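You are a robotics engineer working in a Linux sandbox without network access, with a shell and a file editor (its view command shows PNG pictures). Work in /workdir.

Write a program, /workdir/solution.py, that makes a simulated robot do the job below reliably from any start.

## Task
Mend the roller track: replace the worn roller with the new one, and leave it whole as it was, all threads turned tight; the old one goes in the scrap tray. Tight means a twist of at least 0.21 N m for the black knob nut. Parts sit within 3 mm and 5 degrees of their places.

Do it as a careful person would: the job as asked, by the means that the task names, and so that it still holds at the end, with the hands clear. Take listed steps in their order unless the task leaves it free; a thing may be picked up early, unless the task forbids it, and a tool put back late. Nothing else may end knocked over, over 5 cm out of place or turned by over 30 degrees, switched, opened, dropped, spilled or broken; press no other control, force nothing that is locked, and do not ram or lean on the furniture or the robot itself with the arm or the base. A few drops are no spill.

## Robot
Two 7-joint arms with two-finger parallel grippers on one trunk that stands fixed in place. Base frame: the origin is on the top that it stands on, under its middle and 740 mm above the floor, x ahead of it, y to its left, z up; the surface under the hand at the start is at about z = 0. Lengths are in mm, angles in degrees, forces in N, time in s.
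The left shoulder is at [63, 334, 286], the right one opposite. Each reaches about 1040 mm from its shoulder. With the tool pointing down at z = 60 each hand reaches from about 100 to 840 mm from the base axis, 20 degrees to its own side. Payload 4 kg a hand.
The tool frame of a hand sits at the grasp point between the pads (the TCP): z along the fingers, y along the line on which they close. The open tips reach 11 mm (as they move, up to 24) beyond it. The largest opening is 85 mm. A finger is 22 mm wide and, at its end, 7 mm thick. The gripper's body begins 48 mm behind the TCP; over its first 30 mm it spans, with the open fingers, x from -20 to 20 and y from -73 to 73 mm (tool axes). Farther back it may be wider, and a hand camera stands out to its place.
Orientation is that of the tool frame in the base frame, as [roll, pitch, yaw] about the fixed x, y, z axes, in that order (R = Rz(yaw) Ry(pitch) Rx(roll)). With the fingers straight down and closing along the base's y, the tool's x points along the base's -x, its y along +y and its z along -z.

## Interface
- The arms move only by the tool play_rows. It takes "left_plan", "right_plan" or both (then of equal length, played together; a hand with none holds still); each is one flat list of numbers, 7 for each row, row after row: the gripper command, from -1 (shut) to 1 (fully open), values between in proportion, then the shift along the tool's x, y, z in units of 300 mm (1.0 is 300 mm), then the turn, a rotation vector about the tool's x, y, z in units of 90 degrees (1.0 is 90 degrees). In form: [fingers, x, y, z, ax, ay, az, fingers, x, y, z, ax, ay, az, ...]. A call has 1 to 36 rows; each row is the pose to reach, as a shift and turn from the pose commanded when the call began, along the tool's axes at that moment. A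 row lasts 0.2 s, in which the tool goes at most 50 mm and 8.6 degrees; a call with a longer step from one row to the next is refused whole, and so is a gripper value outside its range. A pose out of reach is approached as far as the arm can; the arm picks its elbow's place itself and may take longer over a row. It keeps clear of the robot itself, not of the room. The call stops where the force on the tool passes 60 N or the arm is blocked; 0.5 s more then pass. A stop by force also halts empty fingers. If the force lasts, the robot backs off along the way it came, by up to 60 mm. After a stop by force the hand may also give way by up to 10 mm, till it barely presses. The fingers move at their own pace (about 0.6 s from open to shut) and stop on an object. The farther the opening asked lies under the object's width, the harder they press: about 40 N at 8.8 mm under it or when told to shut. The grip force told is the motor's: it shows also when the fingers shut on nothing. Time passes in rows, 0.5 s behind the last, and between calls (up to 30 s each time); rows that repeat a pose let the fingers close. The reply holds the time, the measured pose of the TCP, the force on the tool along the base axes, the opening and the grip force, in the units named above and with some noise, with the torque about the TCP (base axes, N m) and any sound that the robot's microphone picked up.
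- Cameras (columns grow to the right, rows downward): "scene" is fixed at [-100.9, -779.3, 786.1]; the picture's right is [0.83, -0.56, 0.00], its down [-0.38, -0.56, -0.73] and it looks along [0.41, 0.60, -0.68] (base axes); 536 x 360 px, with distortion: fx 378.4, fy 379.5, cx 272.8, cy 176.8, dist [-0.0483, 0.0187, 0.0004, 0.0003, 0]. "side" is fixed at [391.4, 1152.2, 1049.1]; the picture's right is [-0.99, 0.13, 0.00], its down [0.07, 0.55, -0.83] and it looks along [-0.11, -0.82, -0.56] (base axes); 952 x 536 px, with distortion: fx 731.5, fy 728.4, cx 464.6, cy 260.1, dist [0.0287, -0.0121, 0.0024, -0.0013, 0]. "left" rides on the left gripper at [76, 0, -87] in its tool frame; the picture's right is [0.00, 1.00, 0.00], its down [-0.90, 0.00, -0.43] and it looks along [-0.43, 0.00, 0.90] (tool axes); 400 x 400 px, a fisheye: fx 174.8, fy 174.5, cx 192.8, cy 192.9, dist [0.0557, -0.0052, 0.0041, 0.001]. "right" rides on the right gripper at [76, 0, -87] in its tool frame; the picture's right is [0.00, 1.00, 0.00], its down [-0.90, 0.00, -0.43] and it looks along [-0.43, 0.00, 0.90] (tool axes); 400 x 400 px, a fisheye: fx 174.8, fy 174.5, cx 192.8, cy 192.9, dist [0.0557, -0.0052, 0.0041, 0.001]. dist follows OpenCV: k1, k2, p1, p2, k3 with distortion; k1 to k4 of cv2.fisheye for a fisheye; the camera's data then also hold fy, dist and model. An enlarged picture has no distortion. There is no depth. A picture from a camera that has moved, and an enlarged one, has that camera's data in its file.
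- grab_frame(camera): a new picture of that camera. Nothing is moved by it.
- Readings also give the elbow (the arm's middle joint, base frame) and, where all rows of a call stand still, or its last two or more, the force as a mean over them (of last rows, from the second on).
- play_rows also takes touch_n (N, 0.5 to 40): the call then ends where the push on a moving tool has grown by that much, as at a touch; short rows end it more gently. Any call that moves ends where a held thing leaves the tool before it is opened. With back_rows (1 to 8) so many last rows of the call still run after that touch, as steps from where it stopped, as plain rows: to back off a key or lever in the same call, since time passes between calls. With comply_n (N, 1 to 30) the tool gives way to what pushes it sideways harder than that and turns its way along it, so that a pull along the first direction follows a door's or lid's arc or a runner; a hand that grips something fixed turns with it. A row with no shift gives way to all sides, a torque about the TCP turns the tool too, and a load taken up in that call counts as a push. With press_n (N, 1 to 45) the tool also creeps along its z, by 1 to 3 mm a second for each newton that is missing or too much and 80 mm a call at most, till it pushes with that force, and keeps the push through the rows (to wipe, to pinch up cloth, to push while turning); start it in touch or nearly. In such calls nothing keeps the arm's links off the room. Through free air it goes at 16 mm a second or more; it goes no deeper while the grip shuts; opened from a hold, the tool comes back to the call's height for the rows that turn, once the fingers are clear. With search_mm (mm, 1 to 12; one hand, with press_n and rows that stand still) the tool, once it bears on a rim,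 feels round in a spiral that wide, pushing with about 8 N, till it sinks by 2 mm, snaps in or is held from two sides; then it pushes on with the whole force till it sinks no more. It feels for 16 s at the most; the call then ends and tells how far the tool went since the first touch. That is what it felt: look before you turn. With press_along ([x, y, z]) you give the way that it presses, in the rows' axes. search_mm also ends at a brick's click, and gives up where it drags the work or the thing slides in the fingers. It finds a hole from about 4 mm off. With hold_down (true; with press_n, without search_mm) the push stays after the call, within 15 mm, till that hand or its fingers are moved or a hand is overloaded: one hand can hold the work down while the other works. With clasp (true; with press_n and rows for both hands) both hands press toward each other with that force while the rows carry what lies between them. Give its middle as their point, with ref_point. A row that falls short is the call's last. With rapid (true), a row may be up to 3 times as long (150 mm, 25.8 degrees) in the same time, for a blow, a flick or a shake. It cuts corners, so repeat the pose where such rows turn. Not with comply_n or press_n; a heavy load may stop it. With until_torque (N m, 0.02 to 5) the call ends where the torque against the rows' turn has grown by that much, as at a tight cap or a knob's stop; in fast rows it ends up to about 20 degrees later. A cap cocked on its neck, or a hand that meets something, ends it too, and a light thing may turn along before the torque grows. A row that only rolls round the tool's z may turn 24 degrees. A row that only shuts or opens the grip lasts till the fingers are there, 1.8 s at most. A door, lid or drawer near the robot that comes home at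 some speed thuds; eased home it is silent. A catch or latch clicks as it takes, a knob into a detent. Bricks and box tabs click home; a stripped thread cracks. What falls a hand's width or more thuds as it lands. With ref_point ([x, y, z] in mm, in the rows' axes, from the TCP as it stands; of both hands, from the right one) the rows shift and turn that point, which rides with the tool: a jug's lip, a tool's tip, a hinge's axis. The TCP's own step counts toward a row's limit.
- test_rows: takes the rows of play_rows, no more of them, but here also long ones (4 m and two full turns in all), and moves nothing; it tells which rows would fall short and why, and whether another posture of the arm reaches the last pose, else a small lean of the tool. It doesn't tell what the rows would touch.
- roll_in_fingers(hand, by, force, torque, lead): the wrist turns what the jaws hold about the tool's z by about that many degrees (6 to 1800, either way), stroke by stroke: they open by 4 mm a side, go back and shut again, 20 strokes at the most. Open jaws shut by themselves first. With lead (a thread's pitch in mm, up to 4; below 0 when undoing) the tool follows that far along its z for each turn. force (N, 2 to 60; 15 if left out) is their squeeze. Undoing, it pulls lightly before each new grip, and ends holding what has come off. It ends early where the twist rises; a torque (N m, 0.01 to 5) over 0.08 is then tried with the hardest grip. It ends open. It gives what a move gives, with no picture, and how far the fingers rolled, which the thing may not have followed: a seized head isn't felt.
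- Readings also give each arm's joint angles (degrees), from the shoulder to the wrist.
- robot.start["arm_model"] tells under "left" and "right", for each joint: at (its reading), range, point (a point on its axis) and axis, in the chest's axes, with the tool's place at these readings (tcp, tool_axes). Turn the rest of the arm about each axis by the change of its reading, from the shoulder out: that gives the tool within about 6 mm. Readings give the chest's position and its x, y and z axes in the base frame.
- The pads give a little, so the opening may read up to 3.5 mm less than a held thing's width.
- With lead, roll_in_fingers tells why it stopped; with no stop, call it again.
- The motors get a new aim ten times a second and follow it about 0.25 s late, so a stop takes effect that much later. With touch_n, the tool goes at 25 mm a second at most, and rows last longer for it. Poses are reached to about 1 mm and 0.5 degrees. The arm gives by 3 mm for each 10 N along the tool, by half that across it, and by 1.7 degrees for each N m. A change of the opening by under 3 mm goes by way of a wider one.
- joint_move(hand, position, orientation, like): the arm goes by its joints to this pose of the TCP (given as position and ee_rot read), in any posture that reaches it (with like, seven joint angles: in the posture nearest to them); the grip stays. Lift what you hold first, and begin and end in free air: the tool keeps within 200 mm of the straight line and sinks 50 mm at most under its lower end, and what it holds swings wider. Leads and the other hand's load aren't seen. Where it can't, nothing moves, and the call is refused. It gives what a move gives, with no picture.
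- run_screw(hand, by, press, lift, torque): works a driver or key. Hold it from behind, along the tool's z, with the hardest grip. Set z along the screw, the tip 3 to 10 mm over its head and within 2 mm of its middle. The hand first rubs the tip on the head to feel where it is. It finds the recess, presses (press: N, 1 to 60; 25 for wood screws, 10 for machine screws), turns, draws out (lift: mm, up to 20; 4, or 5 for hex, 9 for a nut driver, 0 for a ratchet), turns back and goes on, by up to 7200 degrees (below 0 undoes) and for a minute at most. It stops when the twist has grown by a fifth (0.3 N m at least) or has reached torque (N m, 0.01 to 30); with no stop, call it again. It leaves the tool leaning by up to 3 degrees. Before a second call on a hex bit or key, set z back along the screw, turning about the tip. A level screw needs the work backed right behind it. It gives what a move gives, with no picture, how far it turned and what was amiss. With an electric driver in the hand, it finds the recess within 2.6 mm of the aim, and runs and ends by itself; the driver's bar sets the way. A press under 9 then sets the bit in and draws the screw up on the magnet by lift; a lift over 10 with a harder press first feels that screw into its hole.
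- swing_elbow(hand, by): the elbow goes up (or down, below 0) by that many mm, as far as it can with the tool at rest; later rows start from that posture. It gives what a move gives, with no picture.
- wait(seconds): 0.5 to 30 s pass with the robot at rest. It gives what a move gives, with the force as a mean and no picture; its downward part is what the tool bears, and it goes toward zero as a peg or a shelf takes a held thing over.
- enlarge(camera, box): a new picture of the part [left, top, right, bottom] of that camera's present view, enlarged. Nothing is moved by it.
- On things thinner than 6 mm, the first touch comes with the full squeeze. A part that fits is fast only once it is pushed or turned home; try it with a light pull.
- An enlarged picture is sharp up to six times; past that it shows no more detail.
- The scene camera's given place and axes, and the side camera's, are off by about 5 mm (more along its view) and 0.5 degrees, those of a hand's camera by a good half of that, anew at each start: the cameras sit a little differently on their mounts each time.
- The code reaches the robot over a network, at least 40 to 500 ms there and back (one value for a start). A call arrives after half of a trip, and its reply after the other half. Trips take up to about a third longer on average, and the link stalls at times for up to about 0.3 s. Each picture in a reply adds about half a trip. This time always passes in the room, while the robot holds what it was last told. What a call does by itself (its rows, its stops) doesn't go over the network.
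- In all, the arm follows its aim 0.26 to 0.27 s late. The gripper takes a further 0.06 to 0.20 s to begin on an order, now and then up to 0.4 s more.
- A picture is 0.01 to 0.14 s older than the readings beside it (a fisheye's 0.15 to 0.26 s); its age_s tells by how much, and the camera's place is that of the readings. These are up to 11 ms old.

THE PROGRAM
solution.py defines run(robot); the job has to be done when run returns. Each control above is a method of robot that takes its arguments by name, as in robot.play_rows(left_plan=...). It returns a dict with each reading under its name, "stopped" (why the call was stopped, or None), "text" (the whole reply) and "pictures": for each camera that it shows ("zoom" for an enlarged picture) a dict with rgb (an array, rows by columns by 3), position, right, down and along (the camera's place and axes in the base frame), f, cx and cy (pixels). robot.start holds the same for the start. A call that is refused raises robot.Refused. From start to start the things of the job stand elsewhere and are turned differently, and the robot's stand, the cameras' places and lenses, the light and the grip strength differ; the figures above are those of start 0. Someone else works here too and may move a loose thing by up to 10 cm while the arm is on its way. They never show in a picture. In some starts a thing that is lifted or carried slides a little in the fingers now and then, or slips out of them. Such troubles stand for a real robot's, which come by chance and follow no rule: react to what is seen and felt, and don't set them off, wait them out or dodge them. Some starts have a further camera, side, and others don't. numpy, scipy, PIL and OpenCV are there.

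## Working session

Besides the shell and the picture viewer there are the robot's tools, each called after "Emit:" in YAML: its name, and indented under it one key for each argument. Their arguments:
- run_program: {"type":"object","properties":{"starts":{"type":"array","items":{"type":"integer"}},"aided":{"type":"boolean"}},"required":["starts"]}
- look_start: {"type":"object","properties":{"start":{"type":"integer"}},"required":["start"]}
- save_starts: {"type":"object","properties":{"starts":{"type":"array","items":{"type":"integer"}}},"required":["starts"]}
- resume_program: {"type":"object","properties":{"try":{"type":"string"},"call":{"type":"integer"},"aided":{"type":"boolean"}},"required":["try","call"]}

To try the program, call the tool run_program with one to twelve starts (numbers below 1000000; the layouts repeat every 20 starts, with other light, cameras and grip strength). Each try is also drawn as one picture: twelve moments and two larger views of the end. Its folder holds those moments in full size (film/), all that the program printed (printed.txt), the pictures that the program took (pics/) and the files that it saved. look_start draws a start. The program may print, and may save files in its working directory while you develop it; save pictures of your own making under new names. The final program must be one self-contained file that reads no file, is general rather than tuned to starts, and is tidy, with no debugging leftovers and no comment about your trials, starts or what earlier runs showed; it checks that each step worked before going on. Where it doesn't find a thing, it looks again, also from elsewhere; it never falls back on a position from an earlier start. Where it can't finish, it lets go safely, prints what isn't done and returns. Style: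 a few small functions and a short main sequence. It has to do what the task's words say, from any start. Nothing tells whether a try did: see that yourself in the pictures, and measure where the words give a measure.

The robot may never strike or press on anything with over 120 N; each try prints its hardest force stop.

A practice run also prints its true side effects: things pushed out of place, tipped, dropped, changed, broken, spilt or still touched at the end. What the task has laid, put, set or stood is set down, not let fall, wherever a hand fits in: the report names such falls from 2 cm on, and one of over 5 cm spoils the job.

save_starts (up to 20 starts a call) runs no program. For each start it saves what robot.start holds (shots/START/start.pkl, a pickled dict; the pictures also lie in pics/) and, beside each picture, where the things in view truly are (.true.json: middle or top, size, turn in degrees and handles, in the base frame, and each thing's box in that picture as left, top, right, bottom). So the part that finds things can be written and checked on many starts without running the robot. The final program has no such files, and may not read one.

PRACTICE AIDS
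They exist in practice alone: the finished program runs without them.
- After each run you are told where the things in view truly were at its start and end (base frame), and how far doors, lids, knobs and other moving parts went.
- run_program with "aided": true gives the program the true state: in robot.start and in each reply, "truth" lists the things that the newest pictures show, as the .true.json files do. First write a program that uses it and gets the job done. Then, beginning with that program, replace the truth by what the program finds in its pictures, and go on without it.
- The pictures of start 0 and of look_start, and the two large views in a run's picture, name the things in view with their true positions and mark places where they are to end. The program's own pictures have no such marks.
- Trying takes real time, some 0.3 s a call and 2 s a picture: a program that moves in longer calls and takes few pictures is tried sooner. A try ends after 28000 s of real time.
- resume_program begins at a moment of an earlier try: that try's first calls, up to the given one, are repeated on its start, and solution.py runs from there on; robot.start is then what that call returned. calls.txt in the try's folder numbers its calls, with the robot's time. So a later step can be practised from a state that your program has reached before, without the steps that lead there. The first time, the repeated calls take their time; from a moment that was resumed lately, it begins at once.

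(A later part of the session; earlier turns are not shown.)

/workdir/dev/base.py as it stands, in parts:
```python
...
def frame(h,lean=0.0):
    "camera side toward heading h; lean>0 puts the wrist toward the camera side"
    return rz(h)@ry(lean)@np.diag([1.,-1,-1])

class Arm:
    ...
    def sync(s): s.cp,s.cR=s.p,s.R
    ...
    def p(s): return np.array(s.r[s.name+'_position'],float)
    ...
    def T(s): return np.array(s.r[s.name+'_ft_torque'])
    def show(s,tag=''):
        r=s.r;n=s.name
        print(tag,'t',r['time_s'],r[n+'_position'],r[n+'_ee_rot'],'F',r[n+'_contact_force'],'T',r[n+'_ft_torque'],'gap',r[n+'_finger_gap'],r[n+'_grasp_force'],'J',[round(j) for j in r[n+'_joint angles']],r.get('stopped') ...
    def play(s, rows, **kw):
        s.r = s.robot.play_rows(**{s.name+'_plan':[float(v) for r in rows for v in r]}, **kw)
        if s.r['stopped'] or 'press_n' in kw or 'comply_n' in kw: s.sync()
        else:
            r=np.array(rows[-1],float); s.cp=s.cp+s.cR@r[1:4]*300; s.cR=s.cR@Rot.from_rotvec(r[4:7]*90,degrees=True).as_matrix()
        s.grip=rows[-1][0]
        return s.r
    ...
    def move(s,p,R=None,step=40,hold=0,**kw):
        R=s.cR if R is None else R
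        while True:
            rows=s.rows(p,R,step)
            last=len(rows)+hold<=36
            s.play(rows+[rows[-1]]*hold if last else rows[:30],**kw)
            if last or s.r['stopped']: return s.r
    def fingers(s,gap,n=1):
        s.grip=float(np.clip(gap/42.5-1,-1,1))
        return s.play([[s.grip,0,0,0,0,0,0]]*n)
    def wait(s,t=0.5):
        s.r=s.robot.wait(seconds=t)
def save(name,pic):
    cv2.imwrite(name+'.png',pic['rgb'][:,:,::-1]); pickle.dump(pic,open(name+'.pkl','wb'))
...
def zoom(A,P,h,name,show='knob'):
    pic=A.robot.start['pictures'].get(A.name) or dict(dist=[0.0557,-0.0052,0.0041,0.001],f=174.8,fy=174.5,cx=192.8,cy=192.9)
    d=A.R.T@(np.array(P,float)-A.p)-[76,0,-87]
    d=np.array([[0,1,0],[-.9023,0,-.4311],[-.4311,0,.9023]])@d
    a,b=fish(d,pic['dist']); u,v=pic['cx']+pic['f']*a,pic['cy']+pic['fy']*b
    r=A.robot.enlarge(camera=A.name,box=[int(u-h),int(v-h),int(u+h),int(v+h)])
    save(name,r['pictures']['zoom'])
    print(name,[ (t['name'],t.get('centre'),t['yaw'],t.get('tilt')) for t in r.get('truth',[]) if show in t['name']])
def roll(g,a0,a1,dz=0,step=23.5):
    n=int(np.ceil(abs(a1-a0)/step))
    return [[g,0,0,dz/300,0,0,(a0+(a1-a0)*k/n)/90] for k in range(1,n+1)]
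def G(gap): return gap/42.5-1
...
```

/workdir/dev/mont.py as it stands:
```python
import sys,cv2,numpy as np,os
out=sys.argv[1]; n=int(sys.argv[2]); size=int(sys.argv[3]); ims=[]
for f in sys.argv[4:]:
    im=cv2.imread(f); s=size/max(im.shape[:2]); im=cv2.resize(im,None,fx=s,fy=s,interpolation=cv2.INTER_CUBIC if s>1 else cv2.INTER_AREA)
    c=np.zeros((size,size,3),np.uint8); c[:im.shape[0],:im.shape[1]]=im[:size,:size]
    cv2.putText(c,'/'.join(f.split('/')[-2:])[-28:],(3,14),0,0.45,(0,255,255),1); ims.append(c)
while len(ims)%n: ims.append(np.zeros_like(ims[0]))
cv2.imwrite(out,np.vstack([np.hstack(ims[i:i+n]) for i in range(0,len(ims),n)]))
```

Emit:
run_program:
  starts: [9]
  aided: true

```text
start 9: the program ran to its end; ended at 55 s after 149 calls; force stops 0; side effects: none; picture: runs/009_start9/film.png
truly, at the start (base frame, mm): roller middle [240.0, -285.0, 36.0], turned -90.0 degrees; roller middle [240.0, -335.0, 36.0], turned -90.0 degrees; roller middle [240.0, -385.0, 36.0], turned -90.0 degrees; roller middle [240.0, -435.0, 36.0], turned -90.0 degrees; roller middle [146.0, -110.0, 28.0], turned -98.0 degrees; roller middle [240.0, -535.0, 36.0], turned -90.0 degrees; guide rail middle [172.0, -410.0, 54.0], turned -90.0 degrees; guide rail middle [308.0, -410.0, 54.0], turned -90.0 degrees; black knob nut middle [172.0, -410.0, 70.0], turned -90.0 degrees; black knob nut middle [308.0, -410.0, 70.0], turned -90.0 degrees; worn roller middle [240.0, -485.0, 36.0], turned -90.0 degrees; scrap tray top [250.0, -710.0, 4.0], turned -90.0 degrees; leaflet middle [468.0, -377.0, 133.0], turned -95.0 degrees; signal lamp middle [320.0, 120.0, 45.0], turned -90.0 degrees; contact head middle [320.0, 170.0, 29.0], turned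 -90.0 degrees
truly, at the end (base frame, mm): roller middle [240.0, -285.0, 36.0], turned -90.0 degrees; roller middle [240.0, -335.0, 36.0], turned -90.0 degrees; roller middle [240.0, -385.0, 36.0], turned -90.0 degrees; roller middle [240.0, -435.0, 36.0], turned -90.0 degrees; roller middle [146.0, -110.0, 28.0], turned -98.0 degrees; roller middle [240.0, -535.0, 36.0], turned -90.0 degrees; guide rail middle [172.0, -410.0, 54.0], turned -90.0 degrees; guide rail middle [308.0, -410.0, 54.0], turned -90.0 degrees; black knob nut middle [172.0, -410.0, 70.0], turned -90.0 degrees; black knob nut middle [308.0, -410.0, 70.0], turned -90.0 degrees; worn roller middle [240.0, -485.0, 36.0], turned -90.0 degrees; scrap tray top [250.0, -710.0, 4.0], turned -90.0 degrees; leaflet middle [468.0, -377.0, 133.0], turned -95.0 degrees; contact head middle [320.0, 220.0, 29.0], turned -90.0 degrees; contact head middle [320.0, 170.0, 29.0], turned -90.0 degrees; contact rack middle [320.0, 195.0, 17.0], turned -90.0 degrees
####...........
L (222, -310)  -28 -80 ......#################............
L (222, -310)   10 -80 ...........######.#################
L (222, -310)   20 -80 ..........................#########
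L (222, -410)    0 -80 ...................................
L (222, -410)  -10 -80 ...........#############...........
L (222, -410)  -15 -80 ...........##############..........
L (222, -410)  -20 -80 ..........###########..............
L (222, -410)  -28 -80 ..........##########...............
L (222, -410)   10 -80 .####..............................
L (222, -410)   20 -80 ................................###
 t 38.8 [328.8, -448.6, 334.5] [-179.8, 0.0, -29.9] F [-0.2, -0.5, -0.2] T [-0.01, -0.03, 0.0] gap 38.5 0.0 J [-55, -1, -30, 103, -1, 78, -4]  
R (172, -310)   15 10 ...................................
R (172, -310)   20 10 ..............#######..............
R (172, -310)   25 10 ............############...........
R (172, -310)   30 10 ..........###############..........
R (172, -310)  -25 10 ##.................................
R (172, -260)   15 30 ..............#######..............
R (172, -260)   20 30 ............############...........
R (172, -260)   25 30 ...........##############..........
R (172, -260)   30 30 ..........################.........
R (172, -260)  -25 30 ..............................##...
R (172, -410)   15 -40 ..............########.............
R (172, -410)   20 -40 ............############...........
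R (172, -410)   25 -40 ...........###############.........
R (172, -410)   30 -40 ..........#################........
R (172, -410)  -25 -40 .#####.............................
R (172, -210)   15 50 ..........###############..........
R (172, -210)   20 50 .........#################.........
R (172, -210)   25 50 ........##################.........
R (172, -210)   30 50 ........###################........
R (172, -210)  -25 50 ............................#######
R (222, -310)   15 10 ..........##############...........
R (222, -310)   20 10 .........################..........
R (222, -310)   25 10 .........#################.........
R (222, -310)   30 10 ........###################........
R (222, -310)  -25 10 ####........................###.###
R (222, -410)   15 -30 ..........#################........
R (222, -410)   20 -30 .........##################........
R (222, -410)   25 -30 ........###################........
R (222, -410)   30 -30 ........####################.......
R (222, -410)  -25 -30 ########...........................
```

```bash
cd /workdir; cd $(ls -d runs/* | tail -1); cat printed.txt | cut -c1-170 | head -46
```

```text
 t 3.5 [330.7, -49.5, 329.5] [179.9, 0.0, -69.8] F [-0.3, -0.3, -0.5] T [-0.02, -0.03, 0.03] gap 38.5 0.0 J [69, 22, 23, 76, -9, 84, 23]  
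 t 11.1 [59.6, -760.0, 399.7] [179.9, -0.2, -90.1] F [0.2, 0.7, 0.1] T [-0.05, 0.0, -0.01] gap 38.5 0.1 J [-90, 16, 0, 71, 0, 93, 0]  
L (172, -310)    0 -80 ...................................
L (172, -310)  -10 -80 ...................................
L (172, -310)  -15 -80 ...................................
L (172, -310)  -20 -80 ..........######...................
L (172, -310)  -28 -80 .....############..................
L (172, -310)   10 -80 ...........................#######.
L (172, -310)   20 -80 ........................###########
L (172, -260)    0 -80 ................###################
L (172, -260)  -10 -80 ............###############........
L (172, -260)  -15 -80 .########################..........
L (172, -260)  -20 -80 .######################............
L (172, -260)  -28 -80 ..####################.............
L (172, -260)   10 -80 ................###################
L (172, -260)   20 -80 .................##################
L (172, -410)    0 -80 ...................................
L (172, -410)  -10 -80 ..........##########...............
L (172, -410)  -15 -80 ..........########.................
L (172, -410)  -20 -80 .........########..................
L (172, -410)  -28 -80 ...................................
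L (172, -410)   10 -80 ................................###
L (172, -410)   20 -80 ..............................#####
L (172, -210)    0 -80 ###################################
L (172, -210)  -10 -80 ###################################
L (172, -210)  -15 -80 ###################################
L (172, -210)  -20 -80 #############################......
L (172, -210)  -28 -80 .###########################.......
L (172, -210)   10 -80 ..............#####################
L (172, -210)   20 -80 ................###################
L (222, -310)    0 -80 ###################################
L (222, -310)  -10 -80 ###################################
L (222, -310)  -15 -80 ..########################.........
L (222, -310)  -20 -80 .....###################...........
L (222, -310)  -28 -80 ......#################............
L (222, -310)   10 -80 ...........######.#################
L (222, -310)   20 -80 ..........................#########
L (222, -410)    0 -80 ...................................
L (222, -410)  -10 -80 ...........#############...........
L (222, -410)  -15 -80 ...........##############..........
L (222, -410)  -20 -80 ..........###########..............
L (222, -410)  -28 -80 ..........##########...............
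L (222, -410)   10 -80 .####..............................
L (222, -410)   20 -80 ................................###
 t 38.8 [328.8, -448.6, 334.5] [-179.8, 0.0, -29.9] F [-0.2, -0.5, -0.2] T [-0.01, -0.03, 0.0] gap 38.5 0.0 J [-55, -1, -30, 103, -1, 78, -4]  
R (172, -310)   15 10 ...................................
```

```bash
cd /workdir; head -18 runs/006_start0/calls.txt | tr '\n' ';'; cat >> dev/base.py <<'E'
def undo(L,K,h=-90,S=280):
    L.grip=G(38)
    L.move([K[0],K[1],130],frame(h)); 
    L.move([K[0],K[1],88],hold=1)
    L.play(roll(G(38),0,S/2)); L.show('pre')
    rows=[[-1,0,0,0,0,0,0]]+roll(-1,0,-S)+[[-1,0,0,-5/300,0,0,-S/90]]*2
    L.play(rows); L.show('first')
    for i in range(10):
        d=5-S/360
        rows=[[-1,0,0,d/300,0,0,0],[G(38),0,0,d/300,0,0,0]]+roll(G(38),0,S,d)+[[-1,0,0,d/300,0,0,S/90]]+roll(-1,S,0,d)+[[-1,0,0,(d-5)/300,0,0,0]]*2
        L.play(rows)
        if L.cp[2]-L.p[2]<1.5: break
    L.show(f'undo {i}')
    L.move(L.cp+[0,0,20],step=10)
    L.play(roll(-1,0,S/2)); L.show('mid')
def things(A,name):
    r=A.robot.grab_frame(camera=A.name)
    return [(t['name'],t.get('centre'),t['yaw'],t.get('tilt')) for t in r['truth'] if name in t['name']]
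E
cat dev/base.py > solution.py; cat >> solution.py <<'E'
def put(L,xy,z,gap,R=None):
    L.move([*xy,L.cp[2]],R,step=30); L.move([*xy,z+8],hold=1)
    L.move([*xy,z-6],touch_n=3); L.show('put')
    L.fingers(gap); L.move([*xy,130])
def run(robot):
    L=Arm(robot,'left');R=Arm(robot,'right'); L.show()
    L.wait(2); print(L.r['text'])
    put(L,[400,70],25,40)
    undo(L,[222,-210])
    put(L,[400,140],25,40)
    zoom(L,[400,140,10],40,'a0')
    for x,y in ((358,190),(222,250)):
        L.grip=G(32)
        L.move([x,-210,130],frame(-90),hold=1)
        zoom(L,[x,-210,62],33,f'b{x}')
        L.move([x,-210,74],hold=1); L.show('at rail')
        L.fingers(0); L.show('grip')
        L.move([x,-210,94],step=5); L.show('lift')
        L.move([x,-210,120],step=15,hold=1); L.show('lift')
        L.wait(2); print(L.r['left_mean force'],L.T)
        save(f'c{x}',robot.grab_frame(camera='left')['pictures']['left'])
        L.move([290,60,120]); 
        put(L,[330,y],28,32,frame(0))
        print(things(L,'rail'))
    L.move([290,-200,200],frame(-90),hold=1)
    zoom(L,[222,-285,46],20,'d0')
    zoom(L,[358,-285,46],20,'d1')
    zoom(L,[358,-210,46],20,'d2')
    L.move([330,100,330],frame(-45))
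E
```

```text
1 3.2 s play_rows;2 5.3 s play_rows;3 6.9 s play_rows;4 9.8 s play_rows;5 15.8 s play_rows;6 26.9 s play_rows;7 37.8 s play_rows;8 49.2 s play_rows;9 60.3 s play_rows;10 71.4 s play_rows;11 82.4 s play_rows;12 93.5 s play_rows;13 93.8 s enlarge;14 95.3 s play_rows;15 98.2 s play_rows;16 98.6 s enlarge;17 100.2 s play_rows;18 101.9 s play_rows;
```

Emit:
resume_program:
  try: "006_start0"
  call: 15
  aided: true

```text
start 0: the program ran to its end; ended at 274 s after 60 calls; force stops 0; side effects: none; picture: runs/010_start0/film.png
truly, at the start (base frame, mm): roller middle [290.0, -85.0, 36.0], turned -90.0 degrees; roller middle [290.0, -135.0, 36.0], turned -90.0 degrees; roller middle [290.0, -185.0, 36.0], turned -90.0 degrees; roller middle [290.0, -235.0, 36.0], turned -90.0 degrees; roller middle [256.0, 106.0, 28.0], turned -89.0 degrees; roller middle [290.0, -335.0, 36.0], turned -90.0 degrees; guide rail middle [222.0, -210.0, 54.0], turned -90.0 degrees; guide rail middle [358.0, -210.0, 54.0], turned -90.0 degrees; black knob nut middle [222.0, -210.0, 70.0], turned -90.0 degrees; black knob nut middle [358.0, -210.0, 70.0], turned -90.0 degrees; worn roller middle [290.0, -285.0, 36.0], turned -90.0 degrees; scrap tray top [300.0, -510.0, 4.0], turned -90.0 degrees; scrap tray middle [300.0, -510.0, 18.0], turned -90.0 degrees; leaflet middle [537.0, -214.0, 133.0], turned -99.0 degrees; roller rest middle [256.0, 107.0, 17.0], turned -89.0 degrees
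truly, at the end (base frame, mm): roller middle [290.0, -85.0, 36.0], turned -90.0 degrees; roller middle [290.0, -135.0, 36.0], turned -90.0 degrees; roller middle [290.0, -185.0, 36.0], turned -90.0 degrees; roller middle [290.0, -235.0, 36.0], turned -90.0 degrees; roller middle [256.0, 106.0, 28.0], turned -89.0 degrees; roller middle [290.0, -335.0, 36.0], turned -90.0 degrees; guide rail middle [329.0, 249.0, 8.0], turned 0.0 degrees; guide rail middle [331.0, 191.0, 8.0], turned 0.0 degrees; black knob nut middle [400.0, 138.0, 8.0], turned -171.0 degrees; black knob nut middle [401.0, 70.0, 8.0], turned -155.0 degrees; worn roller middle [290.0, -285.0, 36.0], turned -90.0 degrees; scrap tray top [300.0, -510.0, 4.0], turned -90.0 degrees; scrap tray middle [300.0, -510.0, 18.0], turned -90.0 degrees; roller rest middle [256.0, 107.0, 17.0], turned -89.0 degrees; signal lamp middle [370.0, 320.0, 45.0], turned -90.0 degrees; leaflet middle [537.0, -214.0, 133.0], turned -99.0 degrees
[401.0, 70.0, 8.0], -155.0, 0)]
at rail t 218.1 [356.4, -209.0, 74.0] [179.9, 0.1, -90.1] F [-0.4, -0.3, 1.2] T [0.0, -0.02, 0.01] gap 32.6 0.0 J [44, 60, -40, 64, 37, 68, 8]  
grip t 219.6 [357.4, -209.1, 74.6] [-180.0, 0.1, -90.1] F [1.2, 1.0, 1.1] T [-0.38, -0.01, -0.11] gap 18.0 39.7 J [44, 60, -40, 64, 37, 68, 8]  
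lift t 221.3 [357.2, -209.8, 93.3] [-180.0, 0.1, -90.1] F [2.0, 0.0, -1.8] T [0.0, -0.06, -0.03] gap 18.0 39.9 J [44, 59, -40, 63, 36, 70, 8]  
lift t 222.9 [356.3, -209.6, 119.8] [179.9, 0.1, -90.1] F [-0.1, 0.7, -1.0] T [-0.01, -0.01, 0.0] gap 18.0 40.2 J [44, 57, -40, 61, 35, 73, 9]  
[-0.18, -0.05, -0.81] [0.01 0.04 0.  ]
put t 235.5 [330.5, 191.3, 28.6] [180.0, 0.0, -0.4] F [-0.7, 0.5, 0.7] T [-0.04, -0.2, -0.02] gap 18.0 40.1 J [18, 33, -12, 133, 25, 16, -52] stopped in row 1 (left hand): the force on the tool changed by as much as was asked; the commanded pose now lies on the row's line, as far along as the tool got 
[('guide rail', [222.0, -210.0, 54.0], -90.0, 0), ('guide rail', [331.0, 191.0, 8.0], 0.0, 0)]
b222 [('black knob nut', [400.0, 138.0, 8.0], -171.0, 0), ('black knob nut', [401.0, 70.0, 8.0], -155.0, 0)]
at rail t 244.7 [222.9, -210.8, 73.4] [-179.9, 0.3, -89.8] F [0.0, -0.5, 0.4] T [-0.01, 0.01, -0.01] gap 32.1 0.0 J [53, 55, -41, 77, 38, 62, -10]  
grip t 246.2 [222.6, -210.9, 73.5] [-179.9, 0.2, -89.8] F [0.3, -0.6, 1.9] T [0.32, 0.0, -0.02] gap 17.9 39.5 J [53, 55, -41, 77, 38, 62, -10]  
lift t 247.9 [222.8, -210.9, 94.0] [-179.9, 0.2, -89.8] F [-0.7, -0.5, -0.7] T [0.01, 0.03, 0.0] gap 17.9 39.7 J [53, 54, -42, 76, 36, 64, -9]  
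lift t 249.4 [222.4, -211.1, 120.0] [-179.9, 0.3, -89.8] F [0.4, -1.4, -0.5] T [0.02, -0.05, -0.03] gap 17.9 39.5 J [52, 52, -42, 75, 35, 67, -8]  
[0.15, 0.01, -0.98] [0.   0.01 0.01]
put t 262.3 [329.5, 248.9, 27.8] [-179.9, -0.1, 0.1] F [-0.4, -0.6, -1.0] T [0.02, -0.03, -0.02] gap 17.9 39.5 J [8, 32, -12, 137, 29, 13, -47] stopped in row 1 (left hand): the force on the tool changed by as much as was asked; the commanded pose now lies on the row's line, as far along as the tool got 
[('guide rail', [329.0, 249.0, 8.0], 0.0, 0), ('guide rail', [331.0, 191.0, 8.0], 0.0, 0)]
d0 [('black knob nut', [400.0, 138.0, 8.0], -171.0, 0), ('black knob nut', [401.0, 70.0, 8.0], -155.0, 0)]
d1 [('black knob nut', [400.0, 138.0, 8.0], -171.0, 0), ('black knob nut', [401.0, 70.0, 8.0], -155.0, 0)]
d2 [('black knob nut', [400.0, 138.0, 8.0], -171.0, 0), ('black knob nut', [401.0, 70.0, 8.0], -155.0, 0)]
```

```bash
cd /workdir; cd $(ls -d runs/* | tail -1); pwd; cat printed.txt | grep -v '^right_\|^chest' | cut -c1-170 | head -46; python3 ../../dev/mont.py ../../dev/m.png 3 400 a0.png b358.png c358.png d0.png d1.png d2.png
```

```text
/workdir/runs/010_start0
 t 96.7 [358.2, -210.2, 116.9] [180.0, 0.0, -89.7] F [-0.1, 0.2, -1.1] T [-0.03, -0.03, -0.01] gap 25.9 39.9 J [45, 57, -39, 61, 34, 72, 9]  
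time_s: 99.7
left_position: [357.9, -210.2, 117.6]
left_ee_rot: [-179.9, 0.0, -89.7]
left_contact_force: [-0.3, 0.2, 0.1]
left_mean force: [0.26, -0.12, -0.11]
left_ft_torque: [-0.01, 0.0, 0.0]
left_finger_gap: 25.9
left_grasp_force: 40.2
left_joint angles: [44.9, 56.9, -39.2, 61.0, 33.8, 72.4, 9.3]
left_elbow: [311.8, 88.0, 517.1]
put t 106.1 [400.7, 70.0, 24.8] [-179.9, 0.0, -90.2] F [0.0, 0.5, 0.2] T [0.02, 0.04, -0.01] gap 25.9 39.7 J [14, 47, -36, 109, 43, 39, 14] stopped in row 1 (left hand): 
pre t 116.6 [223.7, -211.0, 89.8] [-179.7, -0.1, 130.1] F [-0.1, -0.2, -0.5] T [-0.01, -0.01, 0.02] gap 37.8 0.0 J [43, 69, -74, 76, 65, 81, 116]  
first t 122.3 [221.3, -210.7, 89.9] [-179.9, 0.3, 50.7] F [-4.4, 4.2, -6.1] T [-0.12, -0.11, -0.03] gap 28.1 39.8 J [103, 59, 62, 80, -53, 72, -88]  
undo 6 t 198.1 [222.1, -211.3, 99.0] [-179.7, 0.4, 50.3] F [-2.9, 2.2, -1.2] T [0.07, 0.08, 0.02] gap 27.2 39.7 J [101, 56, 58, 79, -49, 72, -90]  
mid t 202.2 [224.1, -211.3, 119.8] [179.8, 0.0, -89.5] F [1.0, -0.9, -0.8] T [0.03, 0.0, -0.01] gap 27.2 39.6 J [52, 52, -42, 75, 35, 67, -8]  
put t 209.4 [400.4, 139.4, 27.6] [179.9, -0.1, -89.6] F [-1.0, -1.2, 0.3] T [0.04, 0.03, 0.0] gap 27.2 39.8 J [3, 44, -38, 116, 47, 36, 17] stopped in row 1 (left hand): 
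a0 [('black knob nut', [400.0, 138.0, 8.0], -171.0, 0), ('black knob nut', [401.0, 70.0, 8.0], -155.0, 0)]
b358 [('black knob nut', [400.0, 138.0, 8.0], -171.0, 0), ('black knob nut', [401.0, 70.0, 8.0], -155.0, 0)]
at rail t 218.1 [356.4, -209.0, 74.0] [179.9, 0.1, -90.1] F [-0.4, -0.3, 1.2] T [0.0, -0.02, 0.01] gap 32.6 0.0 J [44, 60, -40, 64, 37, 68, 8]  
grip t 219.6 [357.4, -209.1, 74.6] [-180.0, 0.1, -90.1] F [1.2, 1.0, 1.1] T [-0.38, -0.01, -0.11] gap 18.0 39.7 J [44, 60, -40, 64, 37, 68, 8]  
lift t 221.3 [357.2, -209.8, 93.3] [-180.0, 0.1, -90.1] F [2.0, 0.0, -1.8] T [0.0, -0.06, -0.03] gap 18.0 39.9 J [44, 59, -40, 63, 36, 70, 8]  
lift t 222.9 [356.3, -209.6, 119.8] [179.9, 0.1, -90.1] F [-0.1, 0.7, -1.0] T [-0.01, -0.01, 0.0] gap 18.0 40.2 J [44, 57, -40, 61, 35, 73, 9]  
[-0.18, -0.05, -0.81] [0.01 0.04 0.  ]
put t 235.5 [330.5, 191.3, 28.6] [180.0, 0.0, -0.4] F [-0.7, 0.5, 0.7] T [-0.04, -0.2, -0.02] gap 18.0 40.1 J [18, 33, -12, 133, 25, 16, -52] stopped in row 1 (left hand)
[('guide rail', [222.0, -210.0, 54.0], -90.0, 0), ('guide rail', [331.0, 191.0, 8.0], 0.0, 0)]
b222 [('black knob nut', [400.0, 138.0, 8.0], -171.0, 0), ('black knob nut', [401.0, 70.0, 8.0], -155.0, 0)]
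at rail t 244.7 [222.9, -210.8, 73.4] [-179.9, 0.3, -89.8] F [0.0, -0.5, 0.4] T [-0.01, 0.01, -0.01] gap 32.1 0.0 J [53, 55, -41, 77, 38, 62, -10]  
grip t 246.2 [222.6, -210.9, 73.5] [-179.9, 0.2, -89.8] F [0.3, -0.6, 1.9] T [0.32, 0.0, -0.02] gap 17.9 39.5 J [53, 55, -41, 77, 38, 62, -10]  
lift t 247.9 [222.8, -210.9, 94.0] [-179.9, 0.2, -89.8] F [-0.7, -0.5, -0.7] T [0.01, 0.03, 0.0] gap 17.9 39.7 J [53, 54, -42, 76, 36, 64, -9]  
lift t 249.4 [222.4, -211.1, 120.0] [-179.9, 0.3, -89.8] F [0.4, -1.4, -0.5] T [0.02, -0.05, -0.03] gap 17.9 39.5 J [52, 52, -42, 75, 35, 67, -8]  
[0.15, 0.01, -0.98] [0.   0.01 0.01]
put t 262.3 [329.5, 248.9, 27.8] [-179.9, -0.1, 0.1] F [-0.4, -0.6, -1.0] T [0.02, -0.03, -0.02] gap 17.9 39.5 J [8, 32, -12, 137, 29, 13, -47] stopped in row 1 (left han
[('guide rail', [329.0, 249.0, 8.0], 0.0, 0), ('guide rail', [331.0, 191.0, 8.0], 0.0, 0)]
d0 [('black knob nut', [400.0, 138.0, 8.0], -171.0, 0), ('black knob nut', [401.0, 70.0, 8.0], -155.0, 0)]
d1 [('black knob nut', [400.0, 138.0, 8.0], -171.0, 0), ('black knob nut', [401.0, 70.0, 8.0], -155.0, 0)]
d2 [('black knob nut', [400.0, 138.0, 8.0], -171.0, 0), ('black knob nut', [401.0, 70.0, 8.0], -155.0, 0)]
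```

View /workdir/dev/m.png

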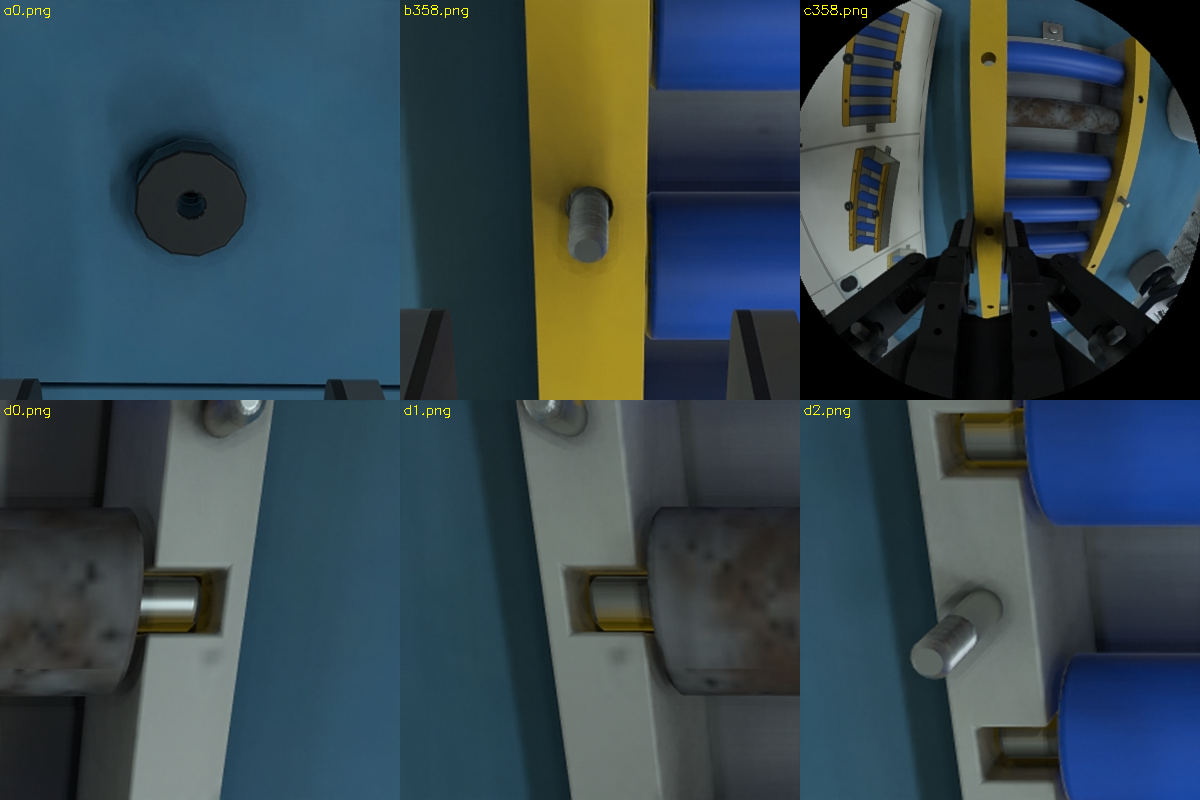

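```bash
cd /workdir; tail -2 runs/010_start0/calls.txt; cat >> dev/base.py <<'E'
def fine(A,p,R=None,tol=0.35,n=4):
    R=A.cR if R is None else R
    p=np.array(p,float)
    A.move(p,R,hold=1)
    for i in range(n):
        e=p-A.p; a=Rot.from_matrix(R@A.R.T).as_rotvec(degrees=True)
        print('   fine',e.round(1),a.round(2))
        if np.abs(e).max()<tol and np.abs(a).max()<0.25: break
        A.sync(); A.move(p,R,hold=1)
    A.cp,A.cR=p,R
E
cat dev/base.py > solution.py; cat >> solution.py <<'E'
def run(robot):
    L=Arm(robot,'left');R=Arm(robot,'right')
    L.move([400,300,330],frame(0))
    R.grip=G(38)
    R.move([350,-400,250],frame(-90))
    R.move([290,-285,130],frame(0,12)); R.show()
    d=frame(0,12)[:,2]
    P=np.array([290,-285,36])-17*d
    fine(R,P+[0,0,40]); R.move(P,touch_n=5); R.show('at')
    R.fingers(0); R.show('grip')
    zoom(R,[290,-285,36],80,'a0','worn')
    R.move(P+[0,0,20],step=5); R.show('lift')
    R.move(P+[0,0,60],step=15,hold=1); R.wait(2); print(R.r['right_mean force'])
    save('a1',robot.grab_frame(camera='right')['pictures']['right'])
    Q=P+[10,-225,0]
    R.move(Q+[0,0,60]); R.move(Q+[0,0,-8]); R.move(Q+[0,0,-30],touch_n=3); R.show('tray')
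    R.fingers(38); R.move(Q+[0,0,100]); print(things(R,'worn'))
    R.move([300,-285,150],frame(0,0),hold=1)
    zoom(R,[222,-285,46],20,'d0','xx')
    zoom(R,[358,-285,46],20,'d1','xx')
    N=np.array([256,106,28]); f=frame(1,12)
    R.move(N+[0,0,100],f,hold=1)
    save('a2',robot.grab_frame(camera='right')['pictures']['right'])
    fine(R,N-17*f[:,2]+[0,0,30],f);R.move(N-17*f[:,2],touch_n=5); R.show('at')
    R.fingers(0); R.show('grip')
    R.move(R.cp+[0,0,20],step=5); R.move(R.cp+[0,0,50],step=15); R.show('lift')
    R.move(P+[0,0,62],frame(0,12)); 
    fine(R,P+[0,0,32]); print(things(R,'roller'))
    save('a3',robot.grab_frame(camera='right')['pictures']['right'])
    R.move(P+[0,0,-4],touch_n=4); R.show('in'); print(things(R,'roller'))
    save('a4',robot.grab_frame(camera='right')['pictures']['right'])
E
```

```text
74 270.9 s enlarge
75 273.9 s play_rows
```

Emit:
resume_program:
  try: "010_start0"
  call: 75
  aided: true

```text
start 0: the program ran to its end; ended at 347 s after 46 calls; force stops 0; side effects: rt roller4 is still touched; picture: runs/011_start0/film.png
truly, at the start (base frame, mm): roller middle [290.0, -85.0, 36.0], turned -90.0 degrees; roller middle [290.0, -135.0, 36.0], turned -90.0 degrees; roller middle [290.0, -185.0, 36.0], turned -90.0 degrees; roller middle [290.0, -235.0, 36.0], turned -90.0 degrees; roller middle [256.0, 106.0, 28.0], turned -89.0 degrees; roller middle [290.0, -335.0, 36.0], turned -90.0 degrees; guide rail middle [222.0, -210.0, 54.0], turned -90.0 degrees; guide rail middle [358.0, -210.0, 54.0], turned -90.0 degrees; black knob nut middle [222.0, -210.0, 70.0], turned -90.0 degrees; black knob nut middle [358.0, -210.0, 70.0], turned -90.0 degrees; worn roller middle [290.0, -285.0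, 36.0], turned -90.0 degrees; scrap tray top [300.0, -510.0, 4.0], turned -90.0 degrees; scrap tray middle [300.0, -510.0, 18.0], turned -90.0 degrees; leaflet middle [537.0, -214.0, 133.0], turned -99.0 degrees; roller rest middle [256.0, 107.0, 17.0], turned -89.0 degrees
truly, at the end (base frame, mm): roller middle [290.0, -85.0, 36.0], turned -90.0 degrees; roller middle [290.0, -135.0, 36.0], turned -90.0 degrees; roller middle [290.0, -185.0, 36.0], turned -90.0 degrees; roller middle [290.0, -235.0, 36.0], turned -90.0 degrees; roller middle [290.0, -285.0, 36.0], turned -90.0 degrees; roller middle [290.0, -335.0, 36.0], turned -90.0 degrees; guide rail middle [328.0, 249.0, 8.0], turned 0.0 degrees; guide rail middle [331.0, 192.0, 8.0], turned 0.0 degrees; black knob nut middle [400.0, 140.0, 8.0], turned -156.0 degrees; black knob nut middle [401.0, 69.0, 8.0], turned -155.0 degrees; worn roller middle [301.0, -508.0, 18.0], turned -90.0 degrees; scrap tray top [300.0, -510.0, 4.0], turned -90.0 degrees; scrap tray middle [300.0, -510.0, 18.0], turned -90.0 degrees; leaflet middle [537.0, -214.0, 133.0], turned -99.0 degrees; signal lamp middle [370.0, 320.0, 45.0], turned -90.0 degrees; contact head middle [370.0, 370.0, 29.0], turned -90.0 degrees
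 29, 4, 133, -7, 30, -2]  
grip t 290.5 [293.0, -285.0, 52.9] [-180.0, 12.0, 0.0] F [0.0, -0.1, 1.5] T [-0.04, 0.09, 0.04] gap 28.1 39.7 J [11, 29, 4, 133, -7, 30, -2]  
a0 [('worn roller', [290.0, -285.0, 36.0], -90.0, 90)]
lift t 292.8 [293.4, -285.7, 73.3] [-180.0, 12.0, 0.0] F [-0.2, -0.3, 0.1] T [-0.01, 0.03, -0.03] gap 28.1 39.6 J [12, 25, 4, 132, -6, 35, -2]  
[0.02, -0.18, -1.1]
tray t 304.8 [304.7, -509.9, 35.0] [-180.0, 12.0, 0.0] F [0.4, 0.1, 1.0] T [-0.01, 0.0, -0.01] gap 28.1 39.7 J [-21, 35, 13, 124, -2, 32, 34] stopped in row 1 (right hand): the force on the tool changed by as much as was asked; the commanded pose now lies on the row's line, as far along as the tool got 
[('worn roller', [301.0, -508.0, 18.0], -90.0, 90)]
d0 []
d1 []
   fine [-0.2  0.4  0.8] [-0.01  0.3   0.  ]
   fine [ 0.9 -0.1 -0.3] [ 0.1  -0.4  -0.02]
   fine [ 0.3  0.3 -0.6] [-0.01  0.4   0.  ]
   fine [ 0.3  0.5 -0.3] [-0.29 -0.11 -0.04]
at t 325.4 [260.4, 105.9, 45.2] [179.9, 12.4, 1.0] F [-0.2, 0.4, 0.3] T [0.0, 0.04, -0.05] gap 37.6 0.1 J [52, 46, -11, 92, -3, 49, -57]  
grip t 326.9 [260.3, 106.0, 45.2] [179.7, 12.0, 1.0] F [-0.7, -0.1, 1.2] T [0.02, -0.07, -0.02] gap 27.6 39.5 J [52, 46, -11, 92, -3, 49, -57]  
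lift t 330.8 [260.2, 106.2, 114.9] [179.7, 12.1, 0.9] F [0.4, -0.4, -0.8] T [-0.01, 0.0, -0.01] gap 27.6 39.8 J [52, 40, -11, 89, -4, 58, -58]  
   fine [-0.3 -1.1 -2.2] [ 0.1  -0.1  -0.02]
   fine [-0.4 -0.4  0.4] [ 0.1  -0.1  -0.02]
   fine [ 0.4  0.6 -0.3] [ 0.1  -0.   -0.02]
   fine [0.5 0.6 0.5] [ 0.1  -0.1  -0.02]
[('roller', [290.0, -85.0, 36.0], -90.0, 90), ('roller', [290.0, -135.0, 36.0], -90.0, 90), ('roller', [290.0, -185.0, 36.0], -90.0, 90), ('roller', [290.0, -235.0, 36.0], -90.0, 90), ('roller', [290.0, -285.0, 68.0], -90.0, 90), ('roller', [290.0, -335.0, 36.0], -90.0, 90), ('worn roller', [301.0, -508.0, 18.0], -90.0, 90)]
in t 345.9 [293.1, -284.6, 53.1] [-179.7, 11.9, 0.1] F [-0.6, 0.6, 0.7] T [0.01, 0.02, -0.03] gap 27.6 39.5 J [5, 29, -4, 133, 0, 30, -9] stopped in row 1 (right hand): the force on the tool changed by as much as was asked; the commanded pose now lies on the row's line, as far along as the tool got 
[('roller', [290.0, -85.0, 36.0], -90.0, 90), ('roller', [290.0, -135.0, 36.0], -90.0, 90), ('roller', [290.0, -185.0, 36.0], -90.0, 90), ('roller', [290.0, -235.0, 36.0], -90.0, 90), ('roller', [290.0, -285.0, 36.0], -90.0, 90), ('roller', [290.0, -335.0, 36.0], -90.0, 90), ('worn roller', [301.0, -508.0, 18.0], -90.0, 90)]
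```

```bash
cd /workdir; cd $(ls -d runs/* | tail -1); pwd; python3 ../../dev/mont.py ../../dev/m.png 3 400 a0.png a1.png a2.png d0.png d1.png a3.png; cat printed.txt | cut -c1-170 | head -24
```

```text
/workdir/runs/011_start0
 t 280.0 [288.7, -285.6, 129.7] [179.9, 12.3, 0.1] F [0.8, 0.2, 0.4] T [-0.03, -0.02, 0.02] gap 38.2 0.1 J [13, 16, 6, 129, -4, 47, -4]  
   fine [ 0.9  0.3 -0.2] [-0.  -0.1  0. ]
   fine [-0.6  0.2  0.1] [-0.  0.  0.]
   fine [ 0.3 -0.8  0.1] [-0.  0.  0.]
   fine [-0.7  0.1  0.2] [-0.  0.  0.]
at t 289.2 [293.0, -284.9, 52.6] [-180.0, 12.1, 0.0] F [-0.3, 0.1, -0.7] T [0.0, 0.01, -0.03] gap 38.2 0.1 J [11, 29, 4, 133, -7, 30, -2]  
grip t 290.5 [293.0, -285.0, 52.9] [-180.0, 12.0, 0.0] F [0.0, -0.1, 1.5] T [-0.04, 0.09, 0.04] gap 28.1 39.7 J [11, 29, 4, 133, -7, 30, -2]  
a0 [('worn roller', [290.0, -285.0, 36.0], -90.0, 90)]
lift t 292.8 [293.4, -285.7, 73.3] [-180.0, 12.0, 0.0] F [-0.2, -0.3, 0.1] T [-0.01, 0.03, -0.03] gap 28.1 39.6 J [12, 25, 4, 132, -6, 35, -2]  
[0.02, -0.18, -1.1]
tray t 304.8 [304.7, -509.9, 35.0] [-180.0, 12.0, 0.0] F [0.4, 0.1, 1.0] T [-0.01, 0.0, -0.01] gap 28.1 39.7 J [-21, 35, 13, 124, -2, 32, 34] stopped in row 1 (right hand
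[('worn roller', [301.0, -508.0, 18.0], -90.0, 90)]
d0 []
d1 []
   fine [-0.2  0.4  0.8] [-0.01  0.3   0.  ]
   fine [ 0.9 -0.1 -0.3] [ 0.1  -0.4  -0.02]
   fine [ 0.3  0.3 -0.6] [-0.01  0.4   0.  ]
   fine [ 0.3  0.5 -0.3] [-0.29 -0.11 -0.04]
at t 325.4 [260.4, 105.9, 45.2] [179.9, 12.4, 1.0] F [-0.2, 0.4, 0.3] T [0.0, 0.04, -0.05] gap 37.6 0.1 J [52, 46, -11, 92, -3, 49, -57]  
grip t 326.9 [260.3, 106.0, 45.2] [179.7, 12.0, 1.0] F [-0.7, -0.1, 1.2] T [0.02, -0.07, -0.02] gap 27.6 39.5 J [52, 46, -11, 92, -3, 49, -57]  
lift t 330.8 [260.2, 106.2, 114.9] [179.7, 12.1, 0.9] F [0.4, -0.4, -0.8] T [-0.01, 0.0, -0.01] gap 27.6 39.8 J [52, 40, -11, 89, -4, 58, -58]  
   fine [-0.3 -1.1 -2.2] [ 0.1  -0.1  -0.02]
   fine [-0.4 -0.4  0.4] [ 0.1  -0.1  -0.02]
   fine [ 0.4  0.6 -0.3] [ 0.1  -0.   -0.02]
```

View /workdir/dev/m.png

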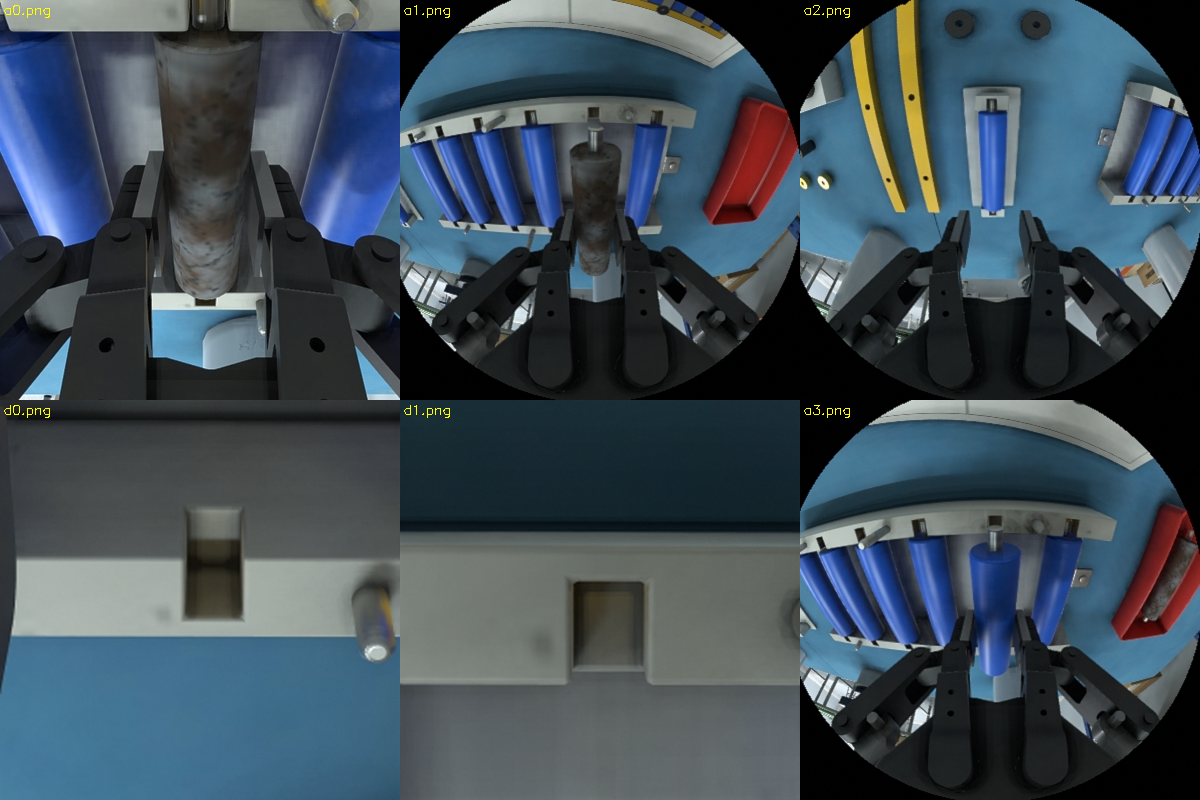

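```bash
cd /workdir; cat dev/base.py > solution.py; cat >> solution.py <<'E'
def tail(A): print('     ',A.r['text'].split('chest axes')[1].split('\n',1)[-1][:330].replace('\n',' | '))
def seat(A,P,Rm,err,up,tag):
    A.move(P+[0,0,up],Rm,step=10); 
    A.move(P+err+[0,0,up],hold=1); A.show(tag+' over')
    A.move(P+err+[0,0,-4],touch_n=4); A.show(tag+' touch')
    if A.p[2]>P[2]+2:
        A.play([[-1,0,0,0,0,0,0]]*3,press_n=8,search_mm=4,press_along=[float(v) for v in A.cR.T@[0,0,-1]]); A.show(tag+' search'); tail(A)
def run(robot):
    L=Arm(robot,'left');R=Arm(robot,'right')
    f=frame(0,12); P=np.array([290,-285,36])-17*f[:,2]
    for err in ([0,1.3,0],[0,2.5,0],[2.5,0,0],[-2,-2,0]):
        seat(R,P,f,np.array(err),32,f'roller {err}')
    R.fingers(38); R.move(P+[0,0,100]); print(things(R,'roller'))
    R.move([300,-550,330],frame(-45))
    L.grip=G(32)
    L.move([331,192,100],frame(0)); L.move([331,192,28],hold=1); L.fingers(0); L.move([331,192,120],step=20)
    L.move([290,60,120],frame(-90)); P=np.array([358,-210,74.]); L.move(P+[0,0,40])
    for err in ([0,0,0],[0,1.3,0],[2.5,0,0],[-2,-2,0]):
        seat(L,P,frame(-90),np.array(err),36,f'rail {err}'); print(things(L,'rail'))
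    seat(L,P,frame(-88.8),np.array([0,0,0]),36,f'rail yaw'); print(things(L,'rail'))
E
```

```text
(no output)
```

Emit:
resume_program:
  try: "011_start0"
  call: 121
  aided: true

```text
start 0: the program ran to its end; ended at 471 s after 49 calls; force stops 0; side effects: rt rail1 is still touched; picture: runs/012_start0/film.png
truly, at the start (base frame, mm): roller middle [290.0, -85.0, 36.0], turned -90.0 degrees; roller middle [290.0, -135.0, 36.0], turned -90.0 degrees; roller middle [290.0, -185.0, 36.0], turned -90.0 degrees; roller middle [290.0, -235.0, 36.0], turned -90.0 degrees; roller middle [256.0, 106.0, 28.0], turned -89.0 degrees; roller middle [290.0, -335.0, 36.0], turned -90.0 degrees; guide rail middle [222.0, -210.0, 54.0], turned -90.0 degrees; guide rail middle [358.0, -210.0, 54.0], turned -90.0 degrees; black knob nut middle [222.0, -210.0, 70.0], turned -90.0 degrees; black knob nut middle [358.0, -210.0, 70.0], turned -90.0 degrees; worn roller middle [290.0, -285.0, 36.0], turned -90.0 degrees; scrap tray top [300.0, -510.0, 4.0], turned -90.0 degrees; scrap tray middle [300.0, -510.0, 18.0], turned -90.0 degrees; leaflet middle [537.0, -214.0, 133.0], turned -99.0 degrees; roller rest middle [256.0, 107.0, 17.0], turned -89.0 degrees
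truly, at the end (base frame, mm): roller middle [290.0, -85.0, 36.0], turned -90.0 degrees; roller middle [290.0, -135.0, 36.0], turned -90.0 degrees; roller middle [290.0, -185.0, 36.0], turned -90.0 degrees; roller middle [290.0, -235.0, 36.0], turned -90.0 degrees; roller middle [291.0, -285.0, 36.0], turned -90.0 degrees; roller middle [290.0, -335.0, 36.0], turned -90.0 degrees; guide rail middle [328.0, 249.0, 8.0], turned 0.0 degrees; guide rail middle [358.0, -210.0, 54.0], turned -90.0 degrees; black knob nut middle [400.0, 140.0, 8.0], turned -156.0 degrees; black knob nut middle [401.0, 69.0, 8.0], turned -155.0 degrees; worn roller middle [302.0, -507.0, 18.0], turned -90.0 degrees; scrap tray top [300.0, -510.0, 4.0], turned -90.0 degrees; leaflet middle [537.0, -214.0, 133.0], turned -99.0 degrees; scrap tray middle [300.0, -510.0, 18.0], turned -90.0 degrees; roller rest middle [256.0, 106.0, 17.0], turned -89.0 degrees
the tool got 
rail [2.5, 0, 0] search t 446.3 [358.3, -210.6, 76.8] [-179.9, -0.4, -90.2] F [0.0, -0.5, 2.3] T [0.24, 0.0, 0.03] gap 17.8 39.8 J [44, 60, -41, 64, 38, 68, 7] stopped in row 3 (left hand): it sank and bears again, or is held from two sides; the commanded pose is now the measured one 
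      stopped in row 3 (left hand): it sank and bears again, or is held from two sides; the commanded pose is now the measured one
[('guide rail', [328.0, 249.0, 8.0], 0.0, 0), ('guide rail', [358.0, -211.0, 54.0], -90.0, 0)]
rail [-2, -2, 0] over t 449.9 [356.3, -211.7, 109.4] [179.9, 0.3, -90.2] F [0.1, -0.6, -1.3] T [-0.02, -0.02, 0.01] gap 17.8 39.5 J [44, 58, -41, 61, 36, 73, 8]  
rail [-2, -2, 0] touch t 451.3 [356.5, -212.3, 106.8] [180.0, 0.3, -90.2] F [0.9, 0.3, 0.3] T [0.02, 0.02, 0.02] gap 17.8 40.2 J [45, 59, -41, 61, 36, 72, 8] stopped in row 1 (left hand): the force on the tool changed by as much as was asked; the commanded pose now lies on the row's line, as far along as the tool got 
rail [-2, -2, 0] search t 457.7 [358.8, -210.3, 76.5] [180.0, -0.5, -90.0] F [-0.4, -0.2, 1.5] T [0.36, 0.04, 0.05] gap 17.8 39.9 J [44, 60, -40, 64, 37, 68, 8] stopped in row 3 (left hand): it sank and bears again, or is held from two sides; the commanded pose is now the measured one 
      stopped in row 3 (left hand): it sank and bears again, or is held from two sides; the commanded pose is now the measured one
[('guide rail', [328.0, 249.0, 8.0], 0.0, 0), ('guide rail', [359.0, -211.0, 54.0], -90.0, 0)]
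rail yaw over t 461.4 [357.6, -210.2, 109.9] [-179.8, -0.1, -88.6] F [0.4, -1.1, -1.5] T [0.0, 0.02, -0.01] gap 17.8 39.3 J [44, 58, -40, 62, 35, 72, 7]  
rail yaw touch t 463.5 [357.4, -210.4, 89.9] [-179.8, -0.1, -88.7] F [-0.3, -0.5, -0.1] T [0.01, -0.02, -0.07] gap 17.8 39.7 J [45, 59, -39, 63, 36, 69, 7] stopped in row 2 (left hand): the force on the tool changed by as much as was asked; the commanded pose now lies on the row's line, as far along as the tool got 
rail yaw search t 470.3 [358.3, -208.9, 76.4] [179.8, -1.6, -89.8] F [0.3, 0.9, 0.4] T [-0.04, 0.02, -0.02] gap 17.8 40.0 J [43, 59, -39, 66, 36, 65, 8] stopped in row 3 (left hand): it sank and bears again, or is held from two sides; the commanded pose is now the measured one 
      stopped in row 3 (left hand): it sank and bears again, or is held from two sides; the commanded pose is now the measured one
[('guide rail', [328.0, 249.0, 8.0], 0.0, 0), ('guide rail', [358.0, -209.0, 54.0], -90.0, 0)]
```

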